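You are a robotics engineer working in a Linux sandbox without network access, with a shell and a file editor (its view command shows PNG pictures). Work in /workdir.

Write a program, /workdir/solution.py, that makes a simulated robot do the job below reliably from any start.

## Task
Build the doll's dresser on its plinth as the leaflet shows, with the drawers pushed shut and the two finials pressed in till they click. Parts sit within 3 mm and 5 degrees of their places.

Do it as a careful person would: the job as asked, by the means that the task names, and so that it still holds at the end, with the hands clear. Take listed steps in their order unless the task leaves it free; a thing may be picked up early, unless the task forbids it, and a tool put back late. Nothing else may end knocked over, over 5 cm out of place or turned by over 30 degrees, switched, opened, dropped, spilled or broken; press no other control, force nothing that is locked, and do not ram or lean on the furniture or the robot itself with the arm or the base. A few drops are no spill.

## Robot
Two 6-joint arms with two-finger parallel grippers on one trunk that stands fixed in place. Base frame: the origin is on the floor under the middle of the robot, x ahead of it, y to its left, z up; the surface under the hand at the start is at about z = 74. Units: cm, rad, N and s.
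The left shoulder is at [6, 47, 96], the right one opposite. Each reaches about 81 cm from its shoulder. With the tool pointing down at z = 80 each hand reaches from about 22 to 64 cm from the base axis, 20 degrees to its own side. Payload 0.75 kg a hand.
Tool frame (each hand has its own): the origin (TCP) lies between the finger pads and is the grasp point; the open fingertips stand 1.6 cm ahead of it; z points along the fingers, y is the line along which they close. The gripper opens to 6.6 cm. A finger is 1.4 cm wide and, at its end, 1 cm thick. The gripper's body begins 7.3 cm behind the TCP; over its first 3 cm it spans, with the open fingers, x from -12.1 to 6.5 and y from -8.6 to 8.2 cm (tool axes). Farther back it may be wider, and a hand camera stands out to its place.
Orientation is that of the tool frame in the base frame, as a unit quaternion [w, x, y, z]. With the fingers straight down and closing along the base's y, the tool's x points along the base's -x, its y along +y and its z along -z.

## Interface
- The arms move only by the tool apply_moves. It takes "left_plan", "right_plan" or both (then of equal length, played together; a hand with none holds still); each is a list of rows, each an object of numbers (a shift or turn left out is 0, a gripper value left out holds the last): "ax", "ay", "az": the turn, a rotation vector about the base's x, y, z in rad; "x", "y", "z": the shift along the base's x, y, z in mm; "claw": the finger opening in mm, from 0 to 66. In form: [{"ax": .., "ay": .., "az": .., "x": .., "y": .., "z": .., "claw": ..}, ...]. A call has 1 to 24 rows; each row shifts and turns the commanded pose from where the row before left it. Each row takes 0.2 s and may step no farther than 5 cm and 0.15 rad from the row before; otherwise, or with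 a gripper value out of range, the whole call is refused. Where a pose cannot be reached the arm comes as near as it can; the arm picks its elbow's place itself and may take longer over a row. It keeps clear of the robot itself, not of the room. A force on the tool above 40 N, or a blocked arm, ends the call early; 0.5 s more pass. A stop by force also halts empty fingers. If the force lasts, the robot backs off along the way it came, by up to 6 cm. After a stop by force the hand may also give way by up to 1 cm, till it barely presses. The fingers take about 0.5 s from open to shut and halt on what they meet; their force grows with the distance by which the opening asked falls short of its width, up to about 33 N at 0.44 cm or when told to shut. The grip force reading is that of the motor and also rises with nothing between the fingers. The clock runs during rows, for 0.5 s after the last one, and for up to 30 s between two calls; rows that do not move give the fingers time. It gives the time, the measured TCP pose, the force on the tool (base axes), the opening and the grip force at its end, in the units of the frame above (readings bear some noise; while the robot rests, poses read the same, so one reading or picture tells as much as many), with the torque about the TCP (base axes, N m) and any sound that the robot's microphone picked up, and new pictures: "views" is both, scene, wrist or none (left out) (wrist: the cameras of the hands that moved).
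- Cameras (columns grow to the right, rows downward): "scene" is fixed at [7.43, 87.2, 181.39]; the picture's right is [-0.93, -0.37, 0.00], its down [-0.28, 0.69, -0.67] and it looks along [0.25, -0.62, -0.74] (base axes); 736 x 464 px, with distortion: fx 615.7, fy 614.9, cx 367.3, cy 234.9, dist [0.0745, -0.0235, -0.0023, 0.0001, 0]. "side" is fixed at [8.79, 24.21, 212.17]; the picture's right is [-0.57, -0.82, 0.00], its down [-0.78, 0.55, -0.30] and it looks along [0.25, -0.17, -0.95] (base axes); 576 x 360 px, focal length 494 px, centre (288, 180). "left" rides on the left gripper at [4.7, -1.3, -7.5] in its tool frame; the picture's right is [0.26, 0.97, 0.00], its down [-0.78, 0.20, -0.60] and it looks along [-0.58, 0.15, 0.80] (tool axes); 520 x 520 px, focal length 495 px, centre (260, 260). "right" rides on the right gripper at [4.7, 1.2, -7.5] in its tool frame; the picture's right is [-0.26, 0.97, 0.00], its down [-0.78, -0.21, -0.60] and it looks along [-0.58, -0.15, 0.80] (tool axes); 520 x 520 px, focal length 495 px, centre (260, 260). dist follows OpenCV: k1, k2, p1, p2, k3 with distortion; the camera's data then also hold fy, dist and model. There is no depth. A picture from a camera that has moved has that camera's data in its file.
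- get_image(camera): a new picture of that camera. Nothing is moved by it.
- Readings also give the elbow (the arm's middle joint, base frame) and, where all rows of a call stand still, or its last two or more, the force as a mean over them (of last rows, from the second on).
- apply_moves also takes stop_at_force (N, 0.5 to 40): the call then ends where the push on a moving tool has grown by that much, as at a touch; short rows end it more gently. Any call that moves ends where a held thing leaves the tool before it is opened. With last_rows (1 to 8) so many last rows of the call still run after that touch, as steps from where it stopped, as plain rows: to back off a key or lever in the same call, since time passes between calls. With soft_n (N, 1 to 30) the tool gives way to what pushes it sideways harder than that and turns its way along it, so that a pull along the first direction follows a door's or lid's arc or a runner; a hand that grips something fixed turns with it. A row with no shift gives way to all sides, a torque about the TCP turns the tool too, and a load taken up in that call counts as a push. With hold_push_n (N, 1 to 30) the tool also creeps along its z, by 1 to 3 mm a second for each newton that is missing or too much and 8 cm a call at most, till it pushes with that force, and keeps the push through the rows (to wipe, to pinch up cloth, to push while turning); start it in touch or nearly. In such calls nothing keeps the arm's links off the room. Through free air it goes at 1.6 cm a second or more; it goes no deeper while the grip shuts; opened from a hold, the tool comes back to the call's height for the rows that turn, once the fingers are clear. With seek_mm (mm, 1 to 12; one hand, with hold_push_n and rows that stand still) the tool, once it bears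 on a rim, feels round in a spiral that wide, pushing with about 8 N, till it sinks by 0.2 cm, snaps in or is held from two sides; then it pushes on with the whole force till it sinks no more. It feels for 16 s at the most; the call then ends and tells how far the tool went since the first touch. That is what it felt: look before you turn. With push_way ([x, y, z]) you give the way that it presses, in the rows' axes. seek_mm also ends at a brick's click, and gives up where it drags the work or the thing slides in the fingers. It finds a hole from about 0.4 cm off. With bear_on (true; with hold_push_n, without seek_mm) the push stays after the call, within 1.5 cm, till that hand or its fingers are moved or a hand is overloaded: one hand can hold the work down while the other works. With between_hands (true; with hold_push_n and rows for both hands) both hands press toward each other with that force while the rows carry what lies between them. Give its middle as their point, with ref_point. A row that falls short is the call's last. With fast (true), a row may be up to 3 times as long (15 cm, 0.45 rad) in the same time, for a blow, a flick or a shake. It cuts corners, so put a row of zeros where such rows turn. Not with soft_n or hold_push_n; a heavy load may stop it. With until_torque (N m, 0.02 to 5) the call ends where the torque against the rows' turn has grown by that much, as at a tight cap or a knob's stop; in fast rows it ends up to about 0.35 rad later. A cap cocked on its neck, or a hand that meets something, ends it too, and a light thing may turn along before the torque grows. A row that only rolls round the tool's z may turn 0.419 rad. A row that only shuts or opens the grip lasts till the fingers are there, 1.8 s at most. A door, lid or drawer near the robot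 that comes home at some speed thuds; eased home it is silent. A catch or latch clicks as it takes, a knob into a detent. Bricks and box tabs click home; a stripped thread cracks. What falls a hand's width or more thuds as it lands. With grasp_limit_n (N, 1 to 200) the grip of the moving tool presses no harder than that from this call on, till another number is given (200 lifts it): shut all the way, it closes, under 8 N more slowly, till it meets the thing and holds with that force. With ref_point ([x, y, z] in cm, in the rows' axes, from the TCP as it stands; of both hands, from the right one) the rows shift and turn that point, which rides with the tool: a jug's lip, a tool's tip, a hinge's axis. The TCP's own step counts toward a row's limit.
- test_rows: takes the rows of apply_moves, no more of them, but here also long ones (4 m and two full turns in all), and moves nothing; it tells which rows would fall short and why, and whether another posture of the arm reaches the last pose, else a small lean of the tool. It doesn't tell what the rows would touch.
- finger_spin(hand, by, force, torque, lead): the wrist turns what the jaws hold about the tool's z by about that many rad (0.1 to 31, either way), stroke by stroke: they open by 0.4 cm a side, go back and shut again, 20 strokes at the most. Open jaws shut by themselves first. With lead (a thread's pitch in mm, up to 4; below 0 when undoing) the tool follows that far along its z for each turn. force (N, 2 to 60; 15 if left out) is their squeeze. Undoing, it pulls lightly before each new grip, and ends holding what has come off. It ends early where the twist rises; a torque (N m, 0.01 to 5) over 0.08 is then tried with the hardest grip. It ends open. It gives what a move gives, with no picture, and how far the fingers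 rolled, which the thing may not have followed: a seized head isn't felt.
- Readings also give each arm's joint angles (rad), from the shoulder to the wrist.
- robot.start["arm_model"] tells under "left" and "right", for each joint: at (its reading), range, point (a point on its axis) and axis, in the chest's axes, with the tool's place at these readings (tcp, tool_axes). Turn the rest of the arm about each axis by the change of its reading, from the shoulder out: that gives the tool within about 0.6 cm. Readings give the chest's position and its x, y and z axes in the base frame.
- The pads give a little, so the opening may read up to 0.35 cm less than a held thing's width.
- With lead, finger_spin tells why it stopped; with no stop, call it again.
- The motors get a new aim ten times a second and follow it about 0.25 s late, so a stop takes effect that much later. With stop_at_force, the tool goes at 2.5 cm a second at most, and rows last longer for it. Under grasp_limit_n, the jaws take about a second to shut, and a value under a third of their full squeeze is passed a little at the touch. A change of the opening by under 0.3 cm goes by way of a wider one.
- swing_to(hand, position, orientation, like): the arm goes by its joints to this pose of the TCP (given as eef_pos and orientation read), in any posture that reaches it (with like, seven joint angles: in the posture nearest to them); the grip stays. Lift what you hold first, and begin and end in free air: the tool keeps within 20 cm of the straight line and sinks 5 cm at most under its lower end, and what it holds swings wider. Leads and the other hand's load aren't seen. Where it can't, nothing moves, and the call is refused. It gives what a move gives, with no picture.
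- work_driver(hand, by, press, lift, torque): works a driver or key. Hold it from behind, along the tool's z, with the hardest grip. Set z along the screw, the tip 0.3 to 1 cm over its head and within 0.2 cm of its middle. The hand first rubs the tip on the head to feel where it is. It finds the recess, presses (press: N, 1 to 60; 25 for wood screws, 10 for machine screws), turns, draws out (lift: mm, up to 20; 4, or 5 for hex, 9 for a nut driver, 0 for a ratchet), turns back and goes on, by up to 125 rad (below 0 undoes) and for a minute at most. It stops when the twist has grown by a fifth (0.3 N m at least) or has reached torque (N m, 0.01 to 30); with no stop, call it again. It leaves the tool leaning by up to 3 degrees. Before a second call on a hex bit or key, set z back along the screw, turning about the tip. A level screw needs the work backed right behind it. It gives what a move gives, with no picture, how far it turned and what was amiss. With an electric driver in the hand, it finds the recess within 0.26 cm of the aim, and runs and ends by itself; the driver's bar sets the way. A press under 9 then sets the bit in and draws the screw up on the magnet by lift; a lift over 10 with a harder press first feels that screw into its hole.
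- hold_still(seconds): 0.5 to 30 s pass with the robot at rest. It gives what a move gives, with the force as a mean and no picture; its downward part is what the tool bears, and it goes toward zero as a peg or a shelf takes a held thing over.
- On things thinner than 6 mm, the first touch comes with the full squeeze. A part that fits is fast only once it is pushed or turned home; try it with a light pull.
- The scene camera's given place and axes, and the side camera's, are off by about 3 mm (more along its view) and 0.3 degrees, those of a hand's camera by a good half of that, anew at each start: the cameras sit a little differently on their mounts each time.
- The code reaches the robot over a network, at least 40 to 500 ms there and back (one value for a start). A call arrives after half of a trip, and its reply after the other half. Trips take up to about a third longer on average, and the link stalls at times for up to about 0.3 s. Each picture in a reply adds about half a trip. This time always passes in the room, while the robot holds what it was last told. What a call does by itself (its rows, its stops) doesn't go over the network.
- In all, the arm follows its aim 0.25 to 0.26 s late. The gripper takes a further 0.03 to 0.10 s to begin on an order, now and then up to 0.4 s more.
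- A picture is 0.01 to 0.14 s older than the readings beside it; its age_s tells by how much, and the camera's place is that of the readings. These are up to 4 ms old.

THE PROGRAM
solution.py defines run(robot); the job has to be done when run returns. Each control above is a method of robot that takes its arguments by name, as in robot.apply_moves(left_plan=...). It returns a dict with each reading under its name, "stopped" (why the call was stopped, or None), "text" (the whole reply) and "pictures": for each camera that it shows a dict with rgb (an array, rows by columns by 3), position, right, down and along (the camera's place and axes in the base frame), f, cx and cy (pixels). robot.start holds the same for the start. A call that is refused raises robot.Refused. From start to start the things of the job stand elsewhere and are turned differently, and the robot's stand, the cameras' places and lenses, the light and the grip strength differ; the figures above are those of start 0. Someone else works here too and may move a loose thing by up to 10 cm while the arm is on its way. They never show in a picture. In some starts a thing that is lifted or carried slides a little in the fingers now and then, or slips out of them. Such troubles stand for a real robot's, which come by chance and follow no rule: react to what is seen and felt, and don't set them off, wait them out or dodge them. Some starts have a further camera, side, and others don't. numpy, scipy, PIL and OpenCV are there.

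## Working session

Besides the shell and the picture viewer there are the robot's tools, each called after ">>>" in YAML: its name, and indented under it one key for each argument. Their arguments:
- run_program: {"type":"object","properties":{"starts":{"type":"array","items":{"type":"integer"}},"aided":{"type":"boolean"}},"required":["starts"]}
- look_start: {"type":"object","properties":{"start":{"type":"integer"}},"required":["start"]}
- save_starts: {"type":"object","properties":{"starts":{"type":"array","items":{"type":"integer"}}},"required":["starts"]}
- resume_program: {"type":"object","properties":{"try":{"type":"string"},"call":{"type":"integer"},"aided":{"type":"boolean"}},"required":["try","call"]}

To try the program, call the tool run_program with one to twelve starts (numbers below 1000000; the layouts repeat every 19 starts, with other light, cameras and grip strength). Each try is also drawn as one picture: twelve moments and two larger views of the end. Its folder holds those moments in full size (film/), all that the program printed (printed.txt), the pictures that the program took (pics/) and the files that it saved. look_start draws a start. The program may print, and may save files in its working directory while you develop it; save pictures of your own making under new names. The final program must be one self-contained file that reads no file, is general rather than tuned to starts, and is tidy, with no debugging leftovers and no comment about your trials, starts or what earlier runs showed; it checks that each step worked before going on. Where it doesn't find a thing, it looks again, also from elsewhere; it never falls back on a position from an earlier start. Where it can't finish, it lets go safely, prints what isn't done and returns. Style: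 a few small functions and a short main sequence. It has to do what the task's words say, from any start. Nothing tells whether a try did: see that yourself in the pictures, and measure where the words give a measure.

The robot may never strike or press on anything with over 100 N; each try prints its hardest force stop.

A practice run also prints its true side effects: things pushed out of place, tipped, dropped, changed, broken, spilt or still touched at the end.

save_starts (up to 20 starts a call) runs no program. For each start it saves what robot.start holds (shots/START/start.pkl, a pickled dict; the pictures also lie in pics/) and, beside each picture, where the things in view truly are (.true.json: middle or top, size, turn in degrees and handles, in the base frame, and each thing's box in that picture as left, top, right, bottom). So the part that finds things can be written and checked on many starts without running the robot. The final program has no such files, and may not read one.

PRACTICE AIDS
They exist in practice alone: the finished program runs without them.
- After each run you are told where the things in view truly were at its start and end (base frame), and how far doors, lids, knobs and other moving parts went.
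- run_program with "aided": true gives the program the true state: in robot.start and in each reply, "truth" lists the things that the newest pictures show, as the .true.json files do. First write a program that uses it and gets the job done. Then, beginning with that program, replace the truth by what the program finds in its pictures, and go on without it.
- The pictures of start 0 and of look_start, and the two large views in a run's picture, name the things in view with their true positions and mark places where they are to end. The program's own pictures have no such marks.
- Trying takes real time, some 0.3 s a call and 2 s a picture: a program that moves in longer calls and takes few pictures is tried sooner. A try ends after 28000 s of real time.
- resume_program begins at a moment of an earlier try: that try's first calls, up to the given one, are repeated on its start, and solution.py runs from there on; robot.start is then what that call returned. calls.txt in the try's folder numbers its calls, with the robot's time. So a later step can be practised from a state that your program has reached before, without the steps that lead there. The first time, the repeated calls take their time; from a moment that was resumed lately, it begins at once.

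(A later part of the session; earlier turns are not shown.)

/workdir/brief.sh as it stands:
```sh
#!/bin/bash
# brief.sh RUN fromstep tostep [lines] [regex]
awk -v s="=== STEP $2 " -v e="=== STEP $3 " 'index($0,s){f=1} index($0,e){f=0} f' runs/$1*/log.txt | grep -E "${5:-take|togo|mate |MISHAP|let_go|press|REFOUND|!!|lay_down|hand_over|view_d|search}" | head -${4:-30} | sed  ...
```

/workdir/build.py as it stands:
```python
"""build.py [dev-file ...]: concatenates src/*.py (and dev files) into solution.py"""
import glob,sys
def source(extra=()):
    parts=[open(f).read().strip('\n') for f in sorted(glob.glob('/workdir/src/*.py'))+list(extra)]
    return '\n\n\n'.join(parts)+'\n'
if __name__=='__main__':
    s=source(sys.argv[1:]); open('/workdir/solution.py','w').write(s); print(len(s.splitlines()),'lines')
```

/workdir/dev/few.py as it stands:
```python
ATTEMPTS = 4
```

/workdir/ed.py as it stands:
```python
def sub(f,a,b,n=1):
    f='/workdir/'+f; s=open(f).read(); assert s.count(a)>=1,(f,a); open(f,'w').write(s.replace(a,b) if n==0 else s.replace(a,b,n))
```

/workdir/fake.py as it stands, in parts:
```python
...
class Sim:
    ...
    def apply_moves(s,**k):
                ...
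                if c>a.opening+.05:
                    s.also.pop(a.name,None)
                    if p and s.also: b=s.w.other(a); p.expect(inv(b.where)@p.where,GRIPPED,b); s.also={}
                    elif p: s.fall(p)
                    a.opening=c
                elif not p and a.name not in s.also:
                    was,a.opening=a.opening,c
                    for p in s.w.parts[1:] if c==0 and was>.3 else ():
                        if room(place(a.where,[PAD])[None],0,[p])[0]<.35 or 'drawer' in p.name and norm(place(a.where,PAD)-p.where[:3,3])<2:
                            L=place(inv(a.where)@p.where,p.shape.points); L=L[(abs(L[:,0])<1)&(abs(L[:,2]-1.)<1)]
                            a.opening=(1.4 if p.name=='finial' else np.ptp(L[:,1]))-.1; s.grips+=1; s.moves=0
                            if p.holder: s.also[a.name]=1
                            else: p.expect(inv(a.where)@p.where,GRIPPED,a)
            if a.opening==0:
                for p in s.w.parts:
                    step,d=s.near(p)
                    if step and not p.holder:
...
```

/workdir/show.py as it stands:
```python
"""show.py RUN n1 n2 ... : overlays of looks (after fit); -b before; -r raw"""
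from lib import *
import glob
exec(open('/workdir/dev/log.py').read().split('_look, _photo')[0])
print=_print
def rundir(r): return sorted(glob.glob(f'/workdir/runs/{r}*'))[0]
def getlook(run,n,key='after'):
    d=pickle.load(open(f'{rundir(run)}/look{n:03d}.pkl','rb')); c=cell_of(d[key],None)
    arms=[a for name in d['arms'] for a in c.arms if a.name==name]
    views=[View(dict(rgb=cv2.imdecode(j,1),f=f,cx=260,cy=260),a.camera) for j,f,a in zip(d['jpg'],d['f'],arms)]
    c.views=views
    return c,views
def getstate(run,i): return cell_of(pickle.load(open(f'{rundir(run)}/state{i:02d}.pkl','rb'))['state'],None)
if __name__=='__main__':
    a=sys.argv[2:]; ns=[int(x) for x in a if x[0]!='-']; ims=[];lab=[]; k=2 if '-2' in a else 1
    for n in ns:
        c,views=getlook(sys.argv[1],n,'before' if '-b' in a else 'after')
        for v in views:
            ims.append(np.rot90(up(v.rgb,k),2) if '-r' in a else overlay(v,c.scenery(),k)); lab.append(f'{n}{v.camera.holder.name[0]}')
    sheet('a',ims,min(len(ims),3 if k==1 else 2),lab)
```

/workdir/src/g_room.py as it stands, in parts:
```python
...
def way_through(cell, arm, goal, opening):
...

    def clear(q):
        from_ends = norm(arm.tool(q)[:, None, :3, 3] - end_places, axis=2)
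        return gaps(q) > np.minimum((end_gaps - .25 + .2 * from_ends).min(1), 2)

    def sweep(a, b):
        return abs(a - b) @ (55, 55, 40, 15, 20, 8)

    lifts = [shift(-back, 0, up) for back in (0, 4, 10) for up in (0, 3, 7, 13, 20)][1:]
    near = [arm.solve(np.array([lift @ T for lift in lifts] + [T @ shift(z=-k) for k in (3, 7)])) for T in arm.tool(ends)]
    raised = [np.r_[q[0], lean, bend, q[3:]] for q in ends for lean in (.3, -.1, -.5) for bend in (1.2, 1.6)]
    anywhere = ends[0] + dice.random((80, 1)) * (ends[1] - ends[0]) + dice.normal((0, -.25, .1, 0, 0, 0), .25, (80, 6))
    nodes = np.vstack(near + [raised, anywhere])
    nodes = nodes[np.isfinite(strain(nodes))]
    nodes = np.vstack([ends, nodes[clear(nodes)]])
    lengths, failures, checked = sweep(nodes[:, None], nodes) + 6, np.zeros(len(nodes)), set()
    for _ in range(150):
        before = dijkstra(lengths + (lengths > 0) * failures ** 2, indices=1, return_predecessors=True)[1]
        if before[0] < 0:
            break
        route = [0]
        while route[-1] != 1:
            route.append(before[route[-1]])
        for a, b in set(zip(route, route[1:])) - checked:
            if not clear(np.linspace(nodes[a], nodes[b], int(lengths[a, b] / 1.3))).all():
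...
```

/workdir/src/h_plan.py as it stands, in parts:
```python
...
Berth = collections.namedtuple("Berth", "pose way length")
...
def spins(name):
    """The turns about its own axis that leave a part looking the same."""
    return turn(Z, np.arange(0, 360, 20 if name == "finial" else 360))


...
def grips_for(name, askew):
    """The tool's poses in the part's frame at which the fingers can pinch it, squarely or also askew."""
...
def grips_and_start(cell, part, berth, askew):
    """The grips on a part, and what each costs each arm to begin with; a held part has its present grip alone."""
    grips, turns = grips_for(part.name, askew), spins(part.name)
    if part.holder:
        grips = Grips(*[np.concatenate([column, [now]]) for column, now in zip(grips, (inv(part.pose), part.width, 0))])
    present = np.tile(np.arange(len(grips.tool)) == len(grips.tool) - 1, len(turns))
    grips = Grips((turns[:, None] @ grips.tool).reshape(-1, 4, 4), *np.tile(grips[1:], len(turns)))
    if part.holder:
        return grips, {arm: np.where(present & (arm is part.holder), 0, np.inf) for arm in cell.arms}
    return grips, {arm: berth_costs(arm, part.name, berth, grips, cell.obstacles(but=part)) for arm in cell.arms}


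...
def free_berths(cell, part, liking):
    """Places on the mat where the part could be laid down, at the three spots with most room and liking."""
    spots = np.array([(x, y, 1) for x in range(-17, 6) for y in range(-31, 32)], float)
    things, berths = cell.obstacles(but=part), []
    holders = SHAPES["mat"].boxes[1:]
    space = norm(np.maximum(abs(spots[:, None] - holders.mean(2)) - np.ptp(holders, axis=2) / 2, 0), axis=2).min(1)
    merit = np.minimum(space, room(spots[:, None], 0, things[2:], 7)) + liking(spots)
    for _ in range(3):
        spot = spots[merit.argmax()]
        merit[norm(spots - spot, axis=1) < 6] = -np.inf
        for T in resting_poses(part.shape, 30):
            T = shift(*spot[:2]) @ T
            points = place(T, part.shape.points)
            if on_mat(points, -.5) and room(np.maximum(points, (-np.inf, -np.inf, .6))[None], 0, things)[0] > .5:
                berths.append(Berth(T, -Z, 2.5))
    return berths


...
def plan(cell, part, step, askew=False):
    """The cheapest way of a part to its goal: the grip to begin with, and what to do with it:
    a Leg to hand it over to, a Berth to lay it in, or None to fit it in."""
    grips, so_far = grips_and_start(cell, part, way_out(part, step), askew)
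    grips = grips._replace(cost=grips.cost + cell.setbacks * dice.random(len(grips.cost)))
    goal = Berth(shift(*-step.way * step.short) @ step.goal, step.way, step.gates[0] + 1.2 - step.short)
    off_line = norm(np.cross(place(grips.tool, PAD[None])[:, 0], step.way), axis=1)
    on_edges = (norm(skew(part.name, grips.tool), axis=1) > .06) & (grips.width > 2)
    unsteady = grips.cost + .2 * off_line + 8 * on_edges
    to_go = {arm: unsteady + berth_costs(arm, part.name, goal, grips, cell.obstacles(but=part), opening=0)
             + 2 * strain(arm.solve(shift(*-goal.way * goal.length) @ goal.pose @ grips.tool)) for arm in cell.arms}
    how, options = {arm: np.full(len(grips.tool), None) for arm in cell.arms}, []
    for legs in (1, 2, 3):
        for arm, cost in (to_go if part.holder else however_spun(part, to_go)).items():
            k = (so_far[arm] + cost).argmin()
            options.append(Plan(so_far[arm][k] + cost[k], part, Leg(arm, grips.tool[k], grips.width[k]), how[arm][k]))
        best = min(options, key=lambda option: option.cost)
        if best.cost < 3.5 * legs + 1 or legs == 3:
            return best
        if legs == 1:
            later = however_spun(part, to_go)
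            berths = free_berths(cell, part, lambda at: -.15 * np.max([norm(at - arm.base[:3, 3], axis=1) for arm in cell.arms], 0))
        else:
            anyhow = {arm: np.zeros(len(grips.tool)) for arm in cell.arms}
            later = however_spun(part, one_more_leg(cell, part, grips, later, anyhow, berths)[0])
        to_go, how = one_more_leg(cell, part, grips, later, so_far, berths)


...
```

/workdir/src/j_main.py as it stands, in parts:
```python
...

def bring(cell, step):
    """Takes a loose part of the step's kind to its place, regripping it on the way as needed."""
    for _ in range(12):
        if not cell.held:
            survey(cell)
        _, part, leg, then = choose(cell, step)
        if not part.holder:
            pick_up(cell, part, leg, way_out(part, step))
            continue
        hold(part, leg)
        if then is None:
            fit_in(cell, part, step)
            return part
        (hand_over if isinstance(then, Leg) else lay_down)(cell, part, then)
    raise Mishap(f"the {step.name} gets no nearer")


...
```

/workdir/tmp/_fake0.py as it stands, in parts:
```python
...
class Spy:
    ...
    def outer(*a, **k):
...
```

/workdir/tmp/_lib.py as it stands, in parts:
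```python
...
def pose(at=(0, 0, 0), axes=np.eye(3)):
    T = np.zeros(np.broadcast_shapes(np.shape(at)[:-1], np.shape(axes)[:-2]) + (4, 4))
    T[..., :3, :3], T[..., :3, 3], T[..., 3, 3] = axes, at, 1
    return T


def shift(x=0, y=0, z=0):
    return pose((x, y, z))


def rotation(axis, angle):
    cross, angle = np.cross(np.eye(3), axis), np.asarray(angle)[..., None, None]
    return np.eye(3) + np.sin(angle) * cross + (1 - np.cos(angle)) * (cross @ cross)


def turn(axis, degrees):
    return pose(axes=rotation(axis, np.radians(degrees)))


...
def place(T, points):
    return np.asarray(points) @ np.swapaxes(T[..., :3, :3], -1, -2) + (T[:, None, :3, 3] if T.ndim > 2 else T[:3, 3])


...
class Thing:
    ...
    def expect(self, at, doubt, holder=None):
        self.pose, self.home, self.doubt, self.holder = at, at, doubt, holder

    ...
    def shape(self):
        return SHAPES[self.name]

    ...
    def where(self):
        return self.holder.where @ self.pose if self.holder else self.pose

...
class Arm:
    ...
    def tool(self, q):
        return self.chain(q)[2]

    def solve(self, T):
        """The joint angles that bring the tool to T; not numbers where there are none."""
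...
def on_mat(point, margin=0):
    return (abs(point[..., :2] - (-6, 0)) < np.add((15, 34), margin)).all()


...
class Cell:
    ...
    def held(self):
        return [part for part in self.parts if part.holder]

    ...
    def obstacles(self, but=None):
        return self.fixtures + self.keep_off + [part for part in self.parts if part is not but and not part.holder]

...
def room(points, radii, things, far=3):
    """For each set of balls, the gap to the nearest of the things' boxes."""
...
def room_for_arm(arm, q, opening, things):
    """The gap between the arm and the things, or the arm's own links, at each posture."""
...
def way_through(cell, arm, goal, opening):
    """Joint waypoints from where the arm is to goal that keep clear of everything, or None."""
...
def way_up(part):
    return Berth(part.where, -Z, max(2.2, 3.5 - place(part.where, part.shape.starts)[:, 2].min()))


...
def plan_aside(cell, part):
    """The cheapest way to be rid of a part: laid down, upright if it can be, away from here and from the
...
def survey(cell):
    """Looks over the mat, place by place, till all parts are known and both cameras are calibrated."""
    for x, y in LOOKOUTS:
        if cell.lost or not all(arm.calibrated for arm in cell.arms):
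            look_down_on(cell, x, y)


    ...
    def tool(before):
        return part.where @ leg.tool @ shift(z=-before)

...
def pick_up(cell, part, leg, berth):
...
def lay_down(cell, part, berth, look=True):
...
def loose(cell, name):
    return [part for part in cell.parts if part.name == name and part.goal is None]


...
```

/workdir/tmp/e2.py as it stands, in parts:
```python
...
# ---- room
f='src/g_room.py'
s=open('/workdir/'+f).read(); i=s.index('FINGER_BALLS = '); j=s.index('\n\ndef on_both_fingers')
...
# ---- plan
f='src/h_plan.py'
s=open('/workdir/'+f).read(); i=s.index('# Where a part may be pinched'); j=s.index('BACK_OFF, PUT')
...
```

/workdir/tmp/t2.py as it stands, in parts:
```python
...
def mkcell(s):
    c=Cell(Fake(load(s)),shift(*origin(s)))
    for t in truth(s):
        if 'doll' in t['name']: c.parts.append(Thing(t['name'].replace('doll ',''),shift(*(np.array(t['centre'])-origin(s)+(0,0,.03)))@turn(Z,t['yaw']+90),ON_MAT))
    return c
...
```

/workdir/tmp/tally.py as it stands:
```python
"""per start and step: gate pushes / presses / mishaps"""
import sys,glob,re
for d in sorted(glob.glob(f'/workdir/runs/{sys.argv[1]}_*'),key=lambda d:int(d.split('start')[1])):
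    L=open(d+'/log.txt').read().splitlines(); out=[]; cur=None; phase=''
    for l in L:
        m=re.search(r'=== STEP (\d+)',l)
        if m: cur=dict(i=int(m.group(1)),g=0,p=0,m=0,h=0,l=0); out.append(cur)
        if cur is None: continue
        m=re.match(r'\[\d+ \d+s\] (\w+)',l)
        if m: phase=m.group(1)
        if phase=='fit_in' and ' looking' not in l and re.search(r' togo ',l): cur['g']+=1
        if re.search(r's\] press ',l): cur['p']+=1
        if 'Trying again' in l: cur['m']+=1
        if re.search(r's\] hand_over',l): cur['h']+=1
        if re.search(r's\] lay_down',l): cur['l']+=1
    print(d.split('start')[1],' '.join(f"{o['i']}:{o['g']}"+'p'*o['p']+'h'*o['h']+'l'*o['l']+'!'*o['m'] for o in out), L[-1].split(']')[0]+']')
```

```bash
cd /workdir && cat tmp/f0.txt; python3 - <<'E'
from ed import sub
sub('src/j_main.py','''def bring(cell, step):
    """Takes a loose part of the step's kind to its place, regripping it on the way as needed."""
    for _ in range(12):
''','''def clear_lane(cell, step):
    """Lays aside what lies on the mat where the fingers need room to lead a part in."""
    lane = place(step.goal, step.spot) - np.outer(range(6), step.way)
    for part in [part for part in cell.parts if part.doubt is ON_MAT and room(lane[None], 3.6, [part]) < 0]:
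        aside = plan_aside(cell, part)
        if np.isfinite(aside.cost):
            pick_up(cell, part, aside.leg, way_up(part))
            lay_down(cell, part, aside.then)


def bring(cell, step):
    """Takes a loose part of the step's kind to its place, regripping it on the way as needed."""
    if not cell.held:
        survey(cell)
        clear_lane(cell, step)
    for _ in range(12):
''')
E
pgrep -f fake.py; tail -3 runs/fake0_start0/log.txt | cut -c1-200
```

```text
[561 1099s] real 193 cpu 193 step 16 | The dresser is built.
[559 1090s] stand_clear 
[561 1099s] PRINT The dresser is built.
[561 1099s] real 193 cpu 193
```

```bash
cd /workdir && (timeout 560 python3 fake.py 6 > tmp/f0.txt 2>&1 &) ; timeout 560 python3 fake.py 1 drop=9,15,18 > tmp/f1.txt 2>&1; echo; cat tmp/f0.txt; echo; cat tmp/f1.txt; sed -i "s/if phase=='fit_in' and/if phase in ('fit_in','pass_gate') and/" tmp/tally.py
```

```text
[153 300s] real 38 cpu 38 step 3 | ed drawer. | Trying again: the fingers closed to 0.0 cm on the red drawer. | Trying again: the fingers closed to 0.0 cm on the red drawer. | Trying again: the fingers closed to 0.0 cm on the red drawer. | Trying again: the fingers closed to 0.0 cm on the red drawer. | Trying again: the fingers closed to 0.0 cm on the red drawer. | Not done: drawer shelf, worktop, back panel, red drawer, red drawer, blue drawer, blue drawer, rack side, rack side, plate shelf, plate shelf, cornice, finial, finial.
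```

```bash
cd /workdir && W=170 ./brief.sh fake1_ 3 4 12
```

```text
72 take red drawer at [-10.06 6.23 1.54] left w4.5 at [0.6 1.9 0.5] z[ 0. -0. -1.] cam[ 0. 1. -0.]
78 MISHAP in take the fingers closed to 0.0 cm on the red drawer
81 take red drawer at [-10.1 6.19 1.54] left w4.5 at [0.6 1.9 0.5] z[ 0. -0. -1.] cam[ 0. 1. -0.]
86 MISHAP in take the fingers closed to 0.0 cm on the red drawer
91 take red drawer at [-10.09 6.19 1.54] left w4.5 at [0.6 1.9 0.5] z[ 0. -0. -1.] cam[ 0. 1. -0.]
96 MISHAP in take the fingers closed to 0.0 cm on the red drawer
101 take red drawer at [-10.11 6.19 1.54] left w4.5 at [0.6 1.9 0.5] z[ 0. -0. -1.] cam[ 0. 1. -0.]
106 MISHAP in take the fingers closed to 0.0 cm on the red drawer
111 take red drawer at [-10.08 6.2 1.54] left w4.5 at [0.6 1.9 0.5] z[ 0. -0. -1.] cam[ 0. 1. -0.]
116 MISHAP in take the fingers closed to 0.0 cm on the red drawer
121 take red drawer at [-10.09 6.2 1.54] left w4.5 at [0.6 1.9 0.5] z[ 0. -0. -1.] cam[ 0. 1. -0.]
126 MISHAP in take the fingers closed to 0.0 cm on the red drawer
```

```bash
cd /workdir && sed -i 's/-p.where\[:3,3\])<2:/-p.where[:3,3])<2.5:/' fake.py && python3 - <<'E'
from ed import sub
sub('src/h_plan.py','''    grips = grips._replace(cost=grips.cost + cell.setbacks * dice.random(len(grips.cost)))
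''','')
sub('src/h_plan.py','''    grips, turns = grips_for(part.name, askew), spins(part.name)
''','''    grips, turns = grips_for(part.name, askew), spins(part.name)
    grips = grips._replace(cost=grips.cost + cell.setbacks * dice.random(len(grips.cost)))
''')
E
timeout 560 python3 fake.py 1 drop=9,15,18 > tmp/f1.txt 2>&1; echo; cat tmp/f0.txt; echo; cat tmp/f1.txt; tail -5 runs/fake6_start6/log.txt | cut -c1-200
```

```text
[631 1288s] real 204 cpu 202 step 16 | Trying again: no free way for the left arm. | Trying again: no free way for the left arm. | Trying again: the blue drawer has slipped out of the fingers. | The dresser is built.
[684 1424s]        r move -0.4 -0.2 -19.8 miss +0.0 +0.0 -0.0|+0.0 +0.0 -0.0 F [0, 0, 0] open 1.3/0 
[685 1426s]        r move -0.0 -0.0 -6.5 miss -0.0 +0.0 -0.0|-0.0 +0.0 +0.0 F [0, 0, 0] open 1.3/0 
[685 1426s] let_go 
[687 1429s]        r move -9.0 -5.2 +5.9 miss -0.0 +0.0 -0.0|+0.0 +0.0 -0.0 F [0, 0, 0] open 2.4/0 
[688 1431s]        r move -17.3 -9.9 +11.4 miss -0.0 -0.0 -0.0|-0.0 -0.0 +0.0 F [0, 0, 0] open 2.4/0 
```

```bash
cd /workdir && grep -n -B6 -A6 "Trying again: no free" runs/fake1_start1/log.txt | grep -v " move " | cut -c1-170 | head -40; grep -E "STEP|MISHAP|take|press|lay_down|DROP" runs/fake6_start6/log.txt | cut -c1-150 | sed -n 7,70p
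```

```text
80-[77 137s] lay_down [-12.    25.     1.53] [[0.5, -0.9, 0.0], [0.9, 0.5, 0.0], [0.0, 0.0, 1.0]]
81-[78 139s]    MISHAP in travel no free way for the left arm
82-[78 139s]    MISHAP in lay_down no free way for the left arm
83:[78 139s] PRINT Trying again: no free way for the left arm.
84-[78 139s] recover 
85-[80 139s]  look16 l +0.0 -0.0 +0.2|-0.0 -0.0 +0.1 r -0.1 -1.0 -0.4|-0.3 +0.1 -0.2 all 634/644
86-[80 139s]      red drawer 354/354 at [-10.08   6.2    5.05] [  0.2  -0.  131.1] changed -0.2 -0.1 +0.0|-0.0 -0.3 -0.0
87-[80 139s] lay_down [-12.    25.     1.53] [[0.5, -0.9, 0.0], [0.9, 0.5, 0.0], [0.0, 0.0, 1.0]]
88-[80 139s]    MISHAP in travel no free way for the left arm
89-[80 139s]    MISHAP in lay_down no free way for the left arm
90:[80 139s] PRINT Trying again: no free way for the left arm.
91-[80 139s] recover 
92-[83 140s]  look17 l -0.0 -0.0 -0.0|+0.0 -0.0 -0.0 r +0.7 -0.2 +0.5|-0.0 -0.2 -0.1 all 640/649
93-[83 140s]      red drawer 354/354 at [-10.09   6.2    5.05] [  0.1  -0.  131.1] changed -0.0 -0.0 +0.0|+0.0 -0.0 -0.0
94-[83 140s] lay_down [-12.    25.     1.53] [[0.5, -0.9, 0.0], [0.9, 0.5, 0.0], [0.0, 0.0, 1.0]]
95-[87 153s]  look18 l -0.0 +0.0 -0.1|-0.0 -0.0 -0.1 all 733/737
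96-[87 153s]      red drawer 248/248 at [-12.    25.01   4.01] [ 0.1 -0.2 60.1] changed +0.0 +0.0 +0.0|-0.2 -0.0 -0.1
[69 118s] === STEP 3 drawer shelf
[69 118s] take drawer shelf at [ -3.5 -18.2   1.1] left w4.5 at [0.  3.1 0.5] z[ 0.   -0.59 -0.81] cam[ 0.   0.8 -0.6]
[81 150s] take drawer shelf at [-17.82 -19.55  11.73] right w4.5 at [ 0.  -4.8  0. ] z[0. 1. 0.] cam[ 0.  0. -1.]
[94 179s] take drawer shelf at [-13.95 -17.75   8.69] left w4.5 at [0.  2.1 0. ] z[ 0.   -0.21 -0.98] cam[ 0.   1.  -0.2]
[121 220s] press drawer shelf 0.0
[133 244s] === STEP 4 worktop
[133 244s] take worktop at [  5.2 -18.2   1.3] right w5.8 at [ 0. -6.  0.] z[ 0.25  0.7  -0.67] cam[-0.2 -0.6 -0.7]
[146 278s] take worktop at [-14.56 -14.41  10.2 ] left w5.8 at [0. 0. 0.] z[ 0.   -0.81 -0.59] cam[ 0.  -0.6  0.8]
[170 315s] === STEP 5 back panel
[170 315s] take back panel at [ 6.79 25.5   8.5 ] left w0.5 at [ 0.  -3.8  6.8] z[ 0.08 -0.81 -0.58] cam[ 0.1  0.6 -0.8]
[184 358s] take back panel at [-17.15 -22.39  10.89] right w0.5 at [ 0.   0.  -6.8] z[ 0.   -0.31  0.95] cam[ 0.  -1.  -0.3]
[191 371s]    MISHAP in take the fingers closed to 0.0 cm on the back panel
[191 371s]    MISHAP in hand_over the fingers closed to 0.0 cm on the back panel
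[200 387s] take back panel at [-11.79 -18.02  13.39] right w0.5 at [ 0.  -3.8 -6.8] z[ 0.   -0.31  0.95] cam[0.  1.  0.3]
[212 412s] take back panel at [-15.95 -18.99  11.05] left w0.5 at [0.  3.8 3. ] z[ 0.   -0.95 -0.31] cam[ 0.  -0.3  1. ]
[245 468s] === STEP 6 red drawer
[245 468s] take red drawer at [-11.3   -3.39   1.53] left w5.5 at [-0.7  0.   0.5] z[ 0.  0. -1.] cam[-1.  0. -0.]
[252 487s] lay_down [-7.   16.    1.53] [[1.0, 0.0, 0.0], [0.0, 1.0, 0.0], [0.0, 0.0, 1.0]]
[260 503s] take red drawer at [-7.   16.    1.53] left w5.5 at [-1.2  0.   0.5] z[ 0.31  0.   -0.95] cam[1.  0.  0.3]
[283 553s] press red drawer 0.0
[298 581s] === STEP 7 red drawer
[298 581s] take red drawer at [-9.28 28.07  1.53] left w5.5 at [0.6 0.  0.5] z[ 0.  0. -1.] cam[-1.  0. -0.]
[305 599s] lay_down [-17.    -4.     1.53] [[1.0, 0.0, 0.0], [0.0, 1.0, 0.0], [0.0, 0.0, 1.0]]
[314 621s] take red drawer at [-17.    -4.     1.53] left w5.5 at [-1.2  0.   0.5] z[ 0.31  0.   -0.95] cam[1.  0.  0.3]
[336 665s] press red drawer 0.0
[352 693s] === STEP 8 blue drawer
[352 693s] take blue drawer at [ -8.48 -30.78   1.53] right w5.5 at [-1.2  0.   0.5] z[ 0.5   0.   -0.87] cam[-0.9  0.  -0.5]
[358 708s] lay_down [-17.   -4.    2.9] [[-0.0, 0.5, -0.9], [-0.0, -0.9, -0.5], [-1.0, 0.0, 0.0]]
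[368 736s] take blue drawer at [-17.    -4.01   2.9 ] left w5.5 at [-1.2  0.   0.5] z[ 0.41  0.   -0.91] cam[-0.9  0.  -0.4]
[395 801s] press blue drawer 0.0
[406 820s] === STEP 9 blue drawer
[406 820s] take blue drawer at [-17.45 -30.81   1.53] right w5.5 at [-1.2  0.   0.5] z[ 0.5   0.   -0.87] cam[-0.9  0.  -0.5]
[413 837s] lay_down [-17.   -4.    2.9] [[-0.0, 0.5, -0.9], [-0.0, -0.9, -0.5], [-1.0, 0.0, 0.0]]
[423 866s] take blue drawer at [-17.   -4.    2.9] left w5.5 at [-1.2  0.   0.5] z[ 0.41  0.   -0.91] cam[-0.9  0.  -0.4]
[450 931s] press blue drawer 0.0
[461 950s] === STEP 10 rack side
[461 950s] take rack side at [-16.6  27.    5.1] left w0.6 at [-0.3  0.   2.7] z[ 0.41  0.   -0.91] cam[-0.9  0.  -0.4]
[472 981s] take rack side at [-10.81 -17.75  10.3 ] right w0.6 at [ 0.3  0.  -2.5] z[-0.98  0.   -0.21] cam[ 0.2  0.  -1. ]
[485 1010s] take rack side at [-16.48 -22.39  12.39] left w0.6 at [-0.3  0.   2.7] z[ 0.59  0.   -0.81] cam[0.8 0.  0.6]
[512 1064s] === STEP 11 rack side
[512 1064s] take rack side at [-16.61  31.5    5.1 ] left w0.6 at [-0.3  0.   2.7] z[ 0.21  0.   -0.98] cam[-1.   0.  -0.2]
[533 1104s] === STEP 12 plate shelf
[533 1104s] take plate shelf at [-17.5 -18.2   1.1] right w2.4 at [ 0.  -4.8  0. ] z[ 0.    0.1  -0.99] cam[ 0.  -1.  -0.1]
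[543 1127s] take plate shelf at [-11.29 -14.02  14.11] left w0.6 at [-0.9  1.5  0. ] z[1. 0. 0.] cam[ 0. -1.  0.]
[572 1180s] press plate shelf 0.0
[582 1192s] === STEP 13 plate shelf
[582 1192s] take plate shelf at [ 0.92 21.5   1.1 ] left w2.4 at [0. 0. 0.] z[ 0. -0. -1.] cam[ 0. -1.  0.]
[597 1244s] take plate shelf at [-17.49 -18.83   9.09] right w2.4 at [0.  4.8 0. ] z[ 0.   -0.98  0.21] cam[0.  0.2 1. ]
[609 1271s] take plate shelf at [-13.09 -14.39   9.35] left w0.6 at [-0.5  0.   0. ] z[0.98 0.21 0.  ] cam[ 0.2 -1.   0. ]
[638 1322s] press plate shelf 0.0
[648 1335s] === STEP 14 cornice
[648 1335s] take cornice at [-11.  -18.2   1.3] left w3.7 at [0. 0. 0.] z[ 0.   -0.67 -0.74] cam[ 0.   0.7 -0.7]
[673 1394s] === STEP 15 finial
[673 1394s] take finial at [  0.5 -30.8   1.8] right w1.4 at [0.  0.  0.1] z[ 0.5   0.   -0.87] cam[-0.9  0.  -0.5]
[679 1408s] lay_down [-17.    -7.     0.72] [[-0.0, 0.5, -0.9], [-0.0, -0.9, -0.5], [-1.0, 0.0, 0.0]]
[688 1431s] take finial at [-17.    -7.     0.72] left w1.4 at [0. 0. 0.] z[ 0.99  0.   -0.1 ] cam[0.1 0.  1. ]
```

```bash
cd /workdir && cat > tmp/t64.py <<'E'
import sys; sys.path.insert(0,'/workdir')
from show import *
cell,_=getlook('fake1_',17); part=cell.held[0]; arm=part.holder
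berth=pose((-12,25,1.53),rotation(Z,np.radians(60)))
goal=arm.solve(shift(z=2.5)@berth@inv(part.pose))
print(arm.angles,goal)
for k in range(10):
    t=time.time(); w=way_through(cell,arm,goal,None); print(None if w is None else len(w),'%.1f'%(time.time()-t))
print(w)
E
python3 tmp/t64.py
```

```text
[0.83 0.54 1.58 0.01 1.02 1.54] [ 0.41  0.21  2.19  0.    0.75 -0.11]
None 1.6
None 2.1
3 1.4
None 1.9
None 2.0
3 1.1
None 1.7
None 1.7
None 1.7
None 1.8
None
```

```bash
cd /workdir && cat >> tmp/t64.py <<'E'
things=cell.obstacles()
for q in (arm.angles,goal):
    T=arm.tool(q)
    for up in (0,.5,1,2,3,5,7,10):
        q2=arm.solve(shift(z=up)@T)[None]
        print(up,room_for_arm(arm,q2,arm.opening,things).round(2),room(place(arm.tool(q2) @ part.pose, part.shape.points), 0, things).round(2),[(t.name,round(float(room_for_arm(arm,q2,arm.opening,[t])[0]),1)) for t in things if room_for_arm(arm,q2,arm.opening,[t])[0]<2.3])
E
sed -i 's/range(10)/range(1)/' tmp/t64.py; python3 tmp/t64.py
```

```text
[0.83 0.54 1.58 0.01 1.02 1.54] [ 0.41  0.21  2.19  0.    0.75 -0.11]
None 1.5
None
0 [3.] [3.] []
0.5 [3.] [3.] []
1 [3.] [3.] []
2 [3.] [3.] []
3 [3.] [3.] []
5 [3.] [3.] []
7 [3.] [3.] []
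10 [3.] [3.] []
0 [1.17] [0.76] [('rack side', 1.2), ('rack side', 2.1)]
0.5 [1.3] [0.76] [('rack side', 1.3)]
1 [1.49] [0.88] [('rack side', 1.5)]
2 [1.62] [1.06] [('rack side', 1.6)]
3 [1.66] [1.06] [('rack side', 1.7)]
5 [1.79] [1.06] [('rack side', 1.8)]
7 [2.28] [1.13] [('rack side', 2.3)]
10 [3.] [3.] []
```

```bash
cd /workdir && python3 - <<'E'
from ed import sub
sub('src/g_room.py','''    lifts = [shift(-back, 0, up) for back in (0, 4, 10) for up in (0, 3, 7, 13, 20)][1:]
''','''    lifts = [shift(-back, 0, up) for back in (0, 4, 10) for up in (0, 3, 7, 13, 20)][1:]
    lifts += [turn(Z, way) @ shift(out, 0, up) @ turn(Z, -way) for way in range(0, 360, 60) for out, up in ((2, 4), (4, 10))]
''')
E
sed -i 's/range(1)/range(10)/' tmp/t64.py; python3 tmp/t64.py | head -12; cat tmp/f0.txt
```

```text
[0.83 0.54 1.58 0.01 1.02 1.54] [ 0.41  0.21  2.19  0.    0.75 -0.11]
None 1.8
None 2.1
3 1.7
None 1.9
None 2.1
3 1.4
None 2.2
None 2.1
None 2.1
None 2.1
None
[764 1624s] real 294 cpu 291 step 16 | Trying again: the fingers closed to 0.0 cm on the back panel. | The dresser is built.
```

```bash
cd /workdir && sed -i 's/for _ in range(150):/for _ in range(900):/' src/g_room.py && python3 tmp/t64.py | head -16
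```

```text
[0.83 0.54 1.58 0.01 1.02 1.54] [ 0.41  0.21  2.19  0.    0.75 -0.11]
None 1.9
None 2.2
3 1.7
None 1.9
None 2.1
3 1.4
None 2.2
None 2.0
None 2.1
None 2.1
None
0 [3.] [3.] []
0.5 [3.] [3.] []
1 [3.] [3.] []
2 [3.] [3.] []
```

```bash
cd /workdir && cat > tmp/t65.py <<'E'
import sys; sys.path.insert(0,'/workdir')
from show import *
cell,_=getlook('fake1_',17); part=cell.held[0]; arm=part.holder
berth=pose((-12,25,1.53),rotation(Z,np.radians(60)))
goal=arm.solve(shift(z=2.5)@berth@inv(part.pose)); T=arm.tool(goal)
things=cell.obstacles()
for way in range(0,360,60):
    out=[]
    for k in (.25,.5,1):
        q2=arm.solve(turn(Z, way) @ shift(2*k, 0, 4*k) @ turn(Z, -way)@T)[None]
        out+=[room_for_arm(arm,q2,arm.opening,things).round(2)[0],room(place(arm.tool(q2) @ part.pose, part.shape.points), 0, things).round(2)[0],'need %.2f |'%(.51+.2*4.47*k)]
    print(way,*out)
print([(t.name,t.where[:3,3].round(1),round(float(room(place(T[None]@part.pose,part.shape.points),0,[t])[0]),2)) for t in things if room(place(T[None]@part.pose,part.shape.points),0,[t])[0]<3])
E
python3 tmp/t65.py
```

```text
0 1.63 0.54 need 0.73 | 1.76 1.45 need 0.96 | 2.81 2.78 need 1.40 |
60 1.15 0.92 need 0.73 | 0.77 1.04 need 0.96 | 1.24 1.22 need 1.40 |
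120 1.06 0.62 need 0.73 | 0.75 0.33 need 0.96 | 0.01 -0.23 need 1.40 |
180 1.37 0.73 need 0.73 | 1.62 0.24 need 0.96 | 1.59 -0.13 need 1.40 |
240 1.81 0.87 need 0.73 | 2.01 1.1 need 0.96 | 1.61 1.09 need 1.40 |
300 1.94 0.66 need 0.73 | 2.49 1.44 need 0.96 | 3.0 2.8 need 1.40 |
[('mat', array([0., 0., 0.]), 1.56), ('rack side', array([-16.6,  27. ,   5.1]), 1.06), ('red drawer', array([-5.6, 21.1,  1.5]), 0.76)]
```

```bash
cd /workdir && python3 - <<'E'
from ed import sub
sub('src/g_room.py','for _ in range(900):','for _ in range(250):')
sub('src/h_plan.py','''            points = place(T, part.shape.points)
            if on_mat(points, -.5) and room(np.maximum(points, (-np.inf, -np.inf, .6))[None], 0, things)[0] > .5:
                berths.append(Berth(T, -Z, 2.5))
''','''            points = np.maximum(place(T, part.shape.points), (-np.inf, -np.inf, .6))[None]
            if on_mat(points, -.5) and room(points, 0, things[:2]) > .5 and room(points, 0, things[2:]) > 1.4:
                berths.append(Berth(T, -Z, 3.5))
''')
E
cat > tmp/t66.py <<'E'
import sys; sys.path.insert(0,'/workdir/tmp'); sys.argv+=['-x']
from t2 import *
def go(s):
    c=mkcell(s); out=[]
    for i,step in enumerate(STEPS[:10]):
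        lane = place(step.goal, step.spot) - np.outer(range(6), step.way)
        for part in [part for part in c.parts if part.doubt is ON_MAT and room(lane[None], 3.6, [part]) < 0]:
            a=plan_aside(c,part); out.append(f'{i}:{part.name} {part.where[:2,3].round()} {a.cost:.1f}'+(f'->{a.then.pose[:3,3].round()}' if a.then else ''))
            if a.then: part.expect(a.then.pose,ON_MAT)
        ps=loose(c,step.name); p=max(ps,key=lambda p:p.where[1,3]); p.expect(step.goal,IN_PLACE); p.goal=step.goal
    return f'{s} '+'; '.join(out)
import multiprocessing
with multiprocessing.Pool(2) as P:
    for r in P.imap(go,range(19)): print(r,flush=True)
E
time python3 tmp/t66.py
```

```text
0 3:red drawer [-10.   4.] 4.6->[-9. 31.  3.]
1 3:red drawer [-10.   6.] 5.0->[-8. 31.  3.]; 6:blue drawer [-11.  -5.] 0.7->[ -3. -26.   2.]
2 3:red drawer [-12.   5.] 0.2->[-7. 19.  2.]
3 
4 
5 3:red drawer [-9.  4.] 0.2->[-8. 19.  2.]; 6:blue drawer [-10.  -5.] 0.2->[ -3. -26.   2.]
6 3:red drawer [-11.  -3.] 0.2->[-7. 16.  2.]
7 3:blue drawer [-8.  2.] 0.2->[-10.  23.   2.]
8 6:red drawer [-12.  -3.] 0.2->[-7. 16.  2.]
9 
10 
11 
12 3:red drawer [-9.  1.] 0.3->[-8. 26.  2.]
13 3:blue drawer [-13.   1.] 0.2->[-9. 12.  2.]
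14 3:red drawer [-9.  6.] 0.2->[-8. 26.  2.]
15 6:red drawer [-13.  -4.] 0.2->[-7. 16.  2.]
16 7:red drawer [-15.   6.] 0.2->[-8. 26.  2.]
17 6:red drawer [-8. -5.] 0.2->[-8. 26.  2.]; 7:red drawer [-13.   7.] 0.2->[-8. 26.  2.]
18 
real	0m28.593s
user	0m51.501s
sys	0m0.164s
```

```bash
cd /workdir && python3 - <<'E'
from ed import sub
sub('src/h_plan.py','for y in range(-31, 32)], float)','for y in range(-30, 31)], float)')
E
python3 tmp/t66.py | head -3; python3 build.py dev/log.py dev/few.py && rm -rf tmp/src_017 && cp -r src tmp/src_017
```

```text
0 3:red drawer [-10.   4.] 0.2->[-9. 30.  2.]
1 3:red drawer [-10.   6.] 0.2->[-8. 30.  2.]; 6:blue drawer [-11.  -5.] 0.2->[-8. 12.  2.]
2 3:red drawer [-12.   5.] 0.2->[-7. 19.  2.]
2157 lines
Traceback (most recent call last):
  File "/workdir/tmp/t66.py", line 14, in <module>
    for r in P.imap(go,range(19)): print(r,flush=True)
                                   ~~~~~^^^^^^^^^^^^^^
BrokenPipeError: [Errno 32] Broken pipe
Exception ignored on flushing sys.stdout:
BrokenPipeError: [Errno 32] Broken pipe
```

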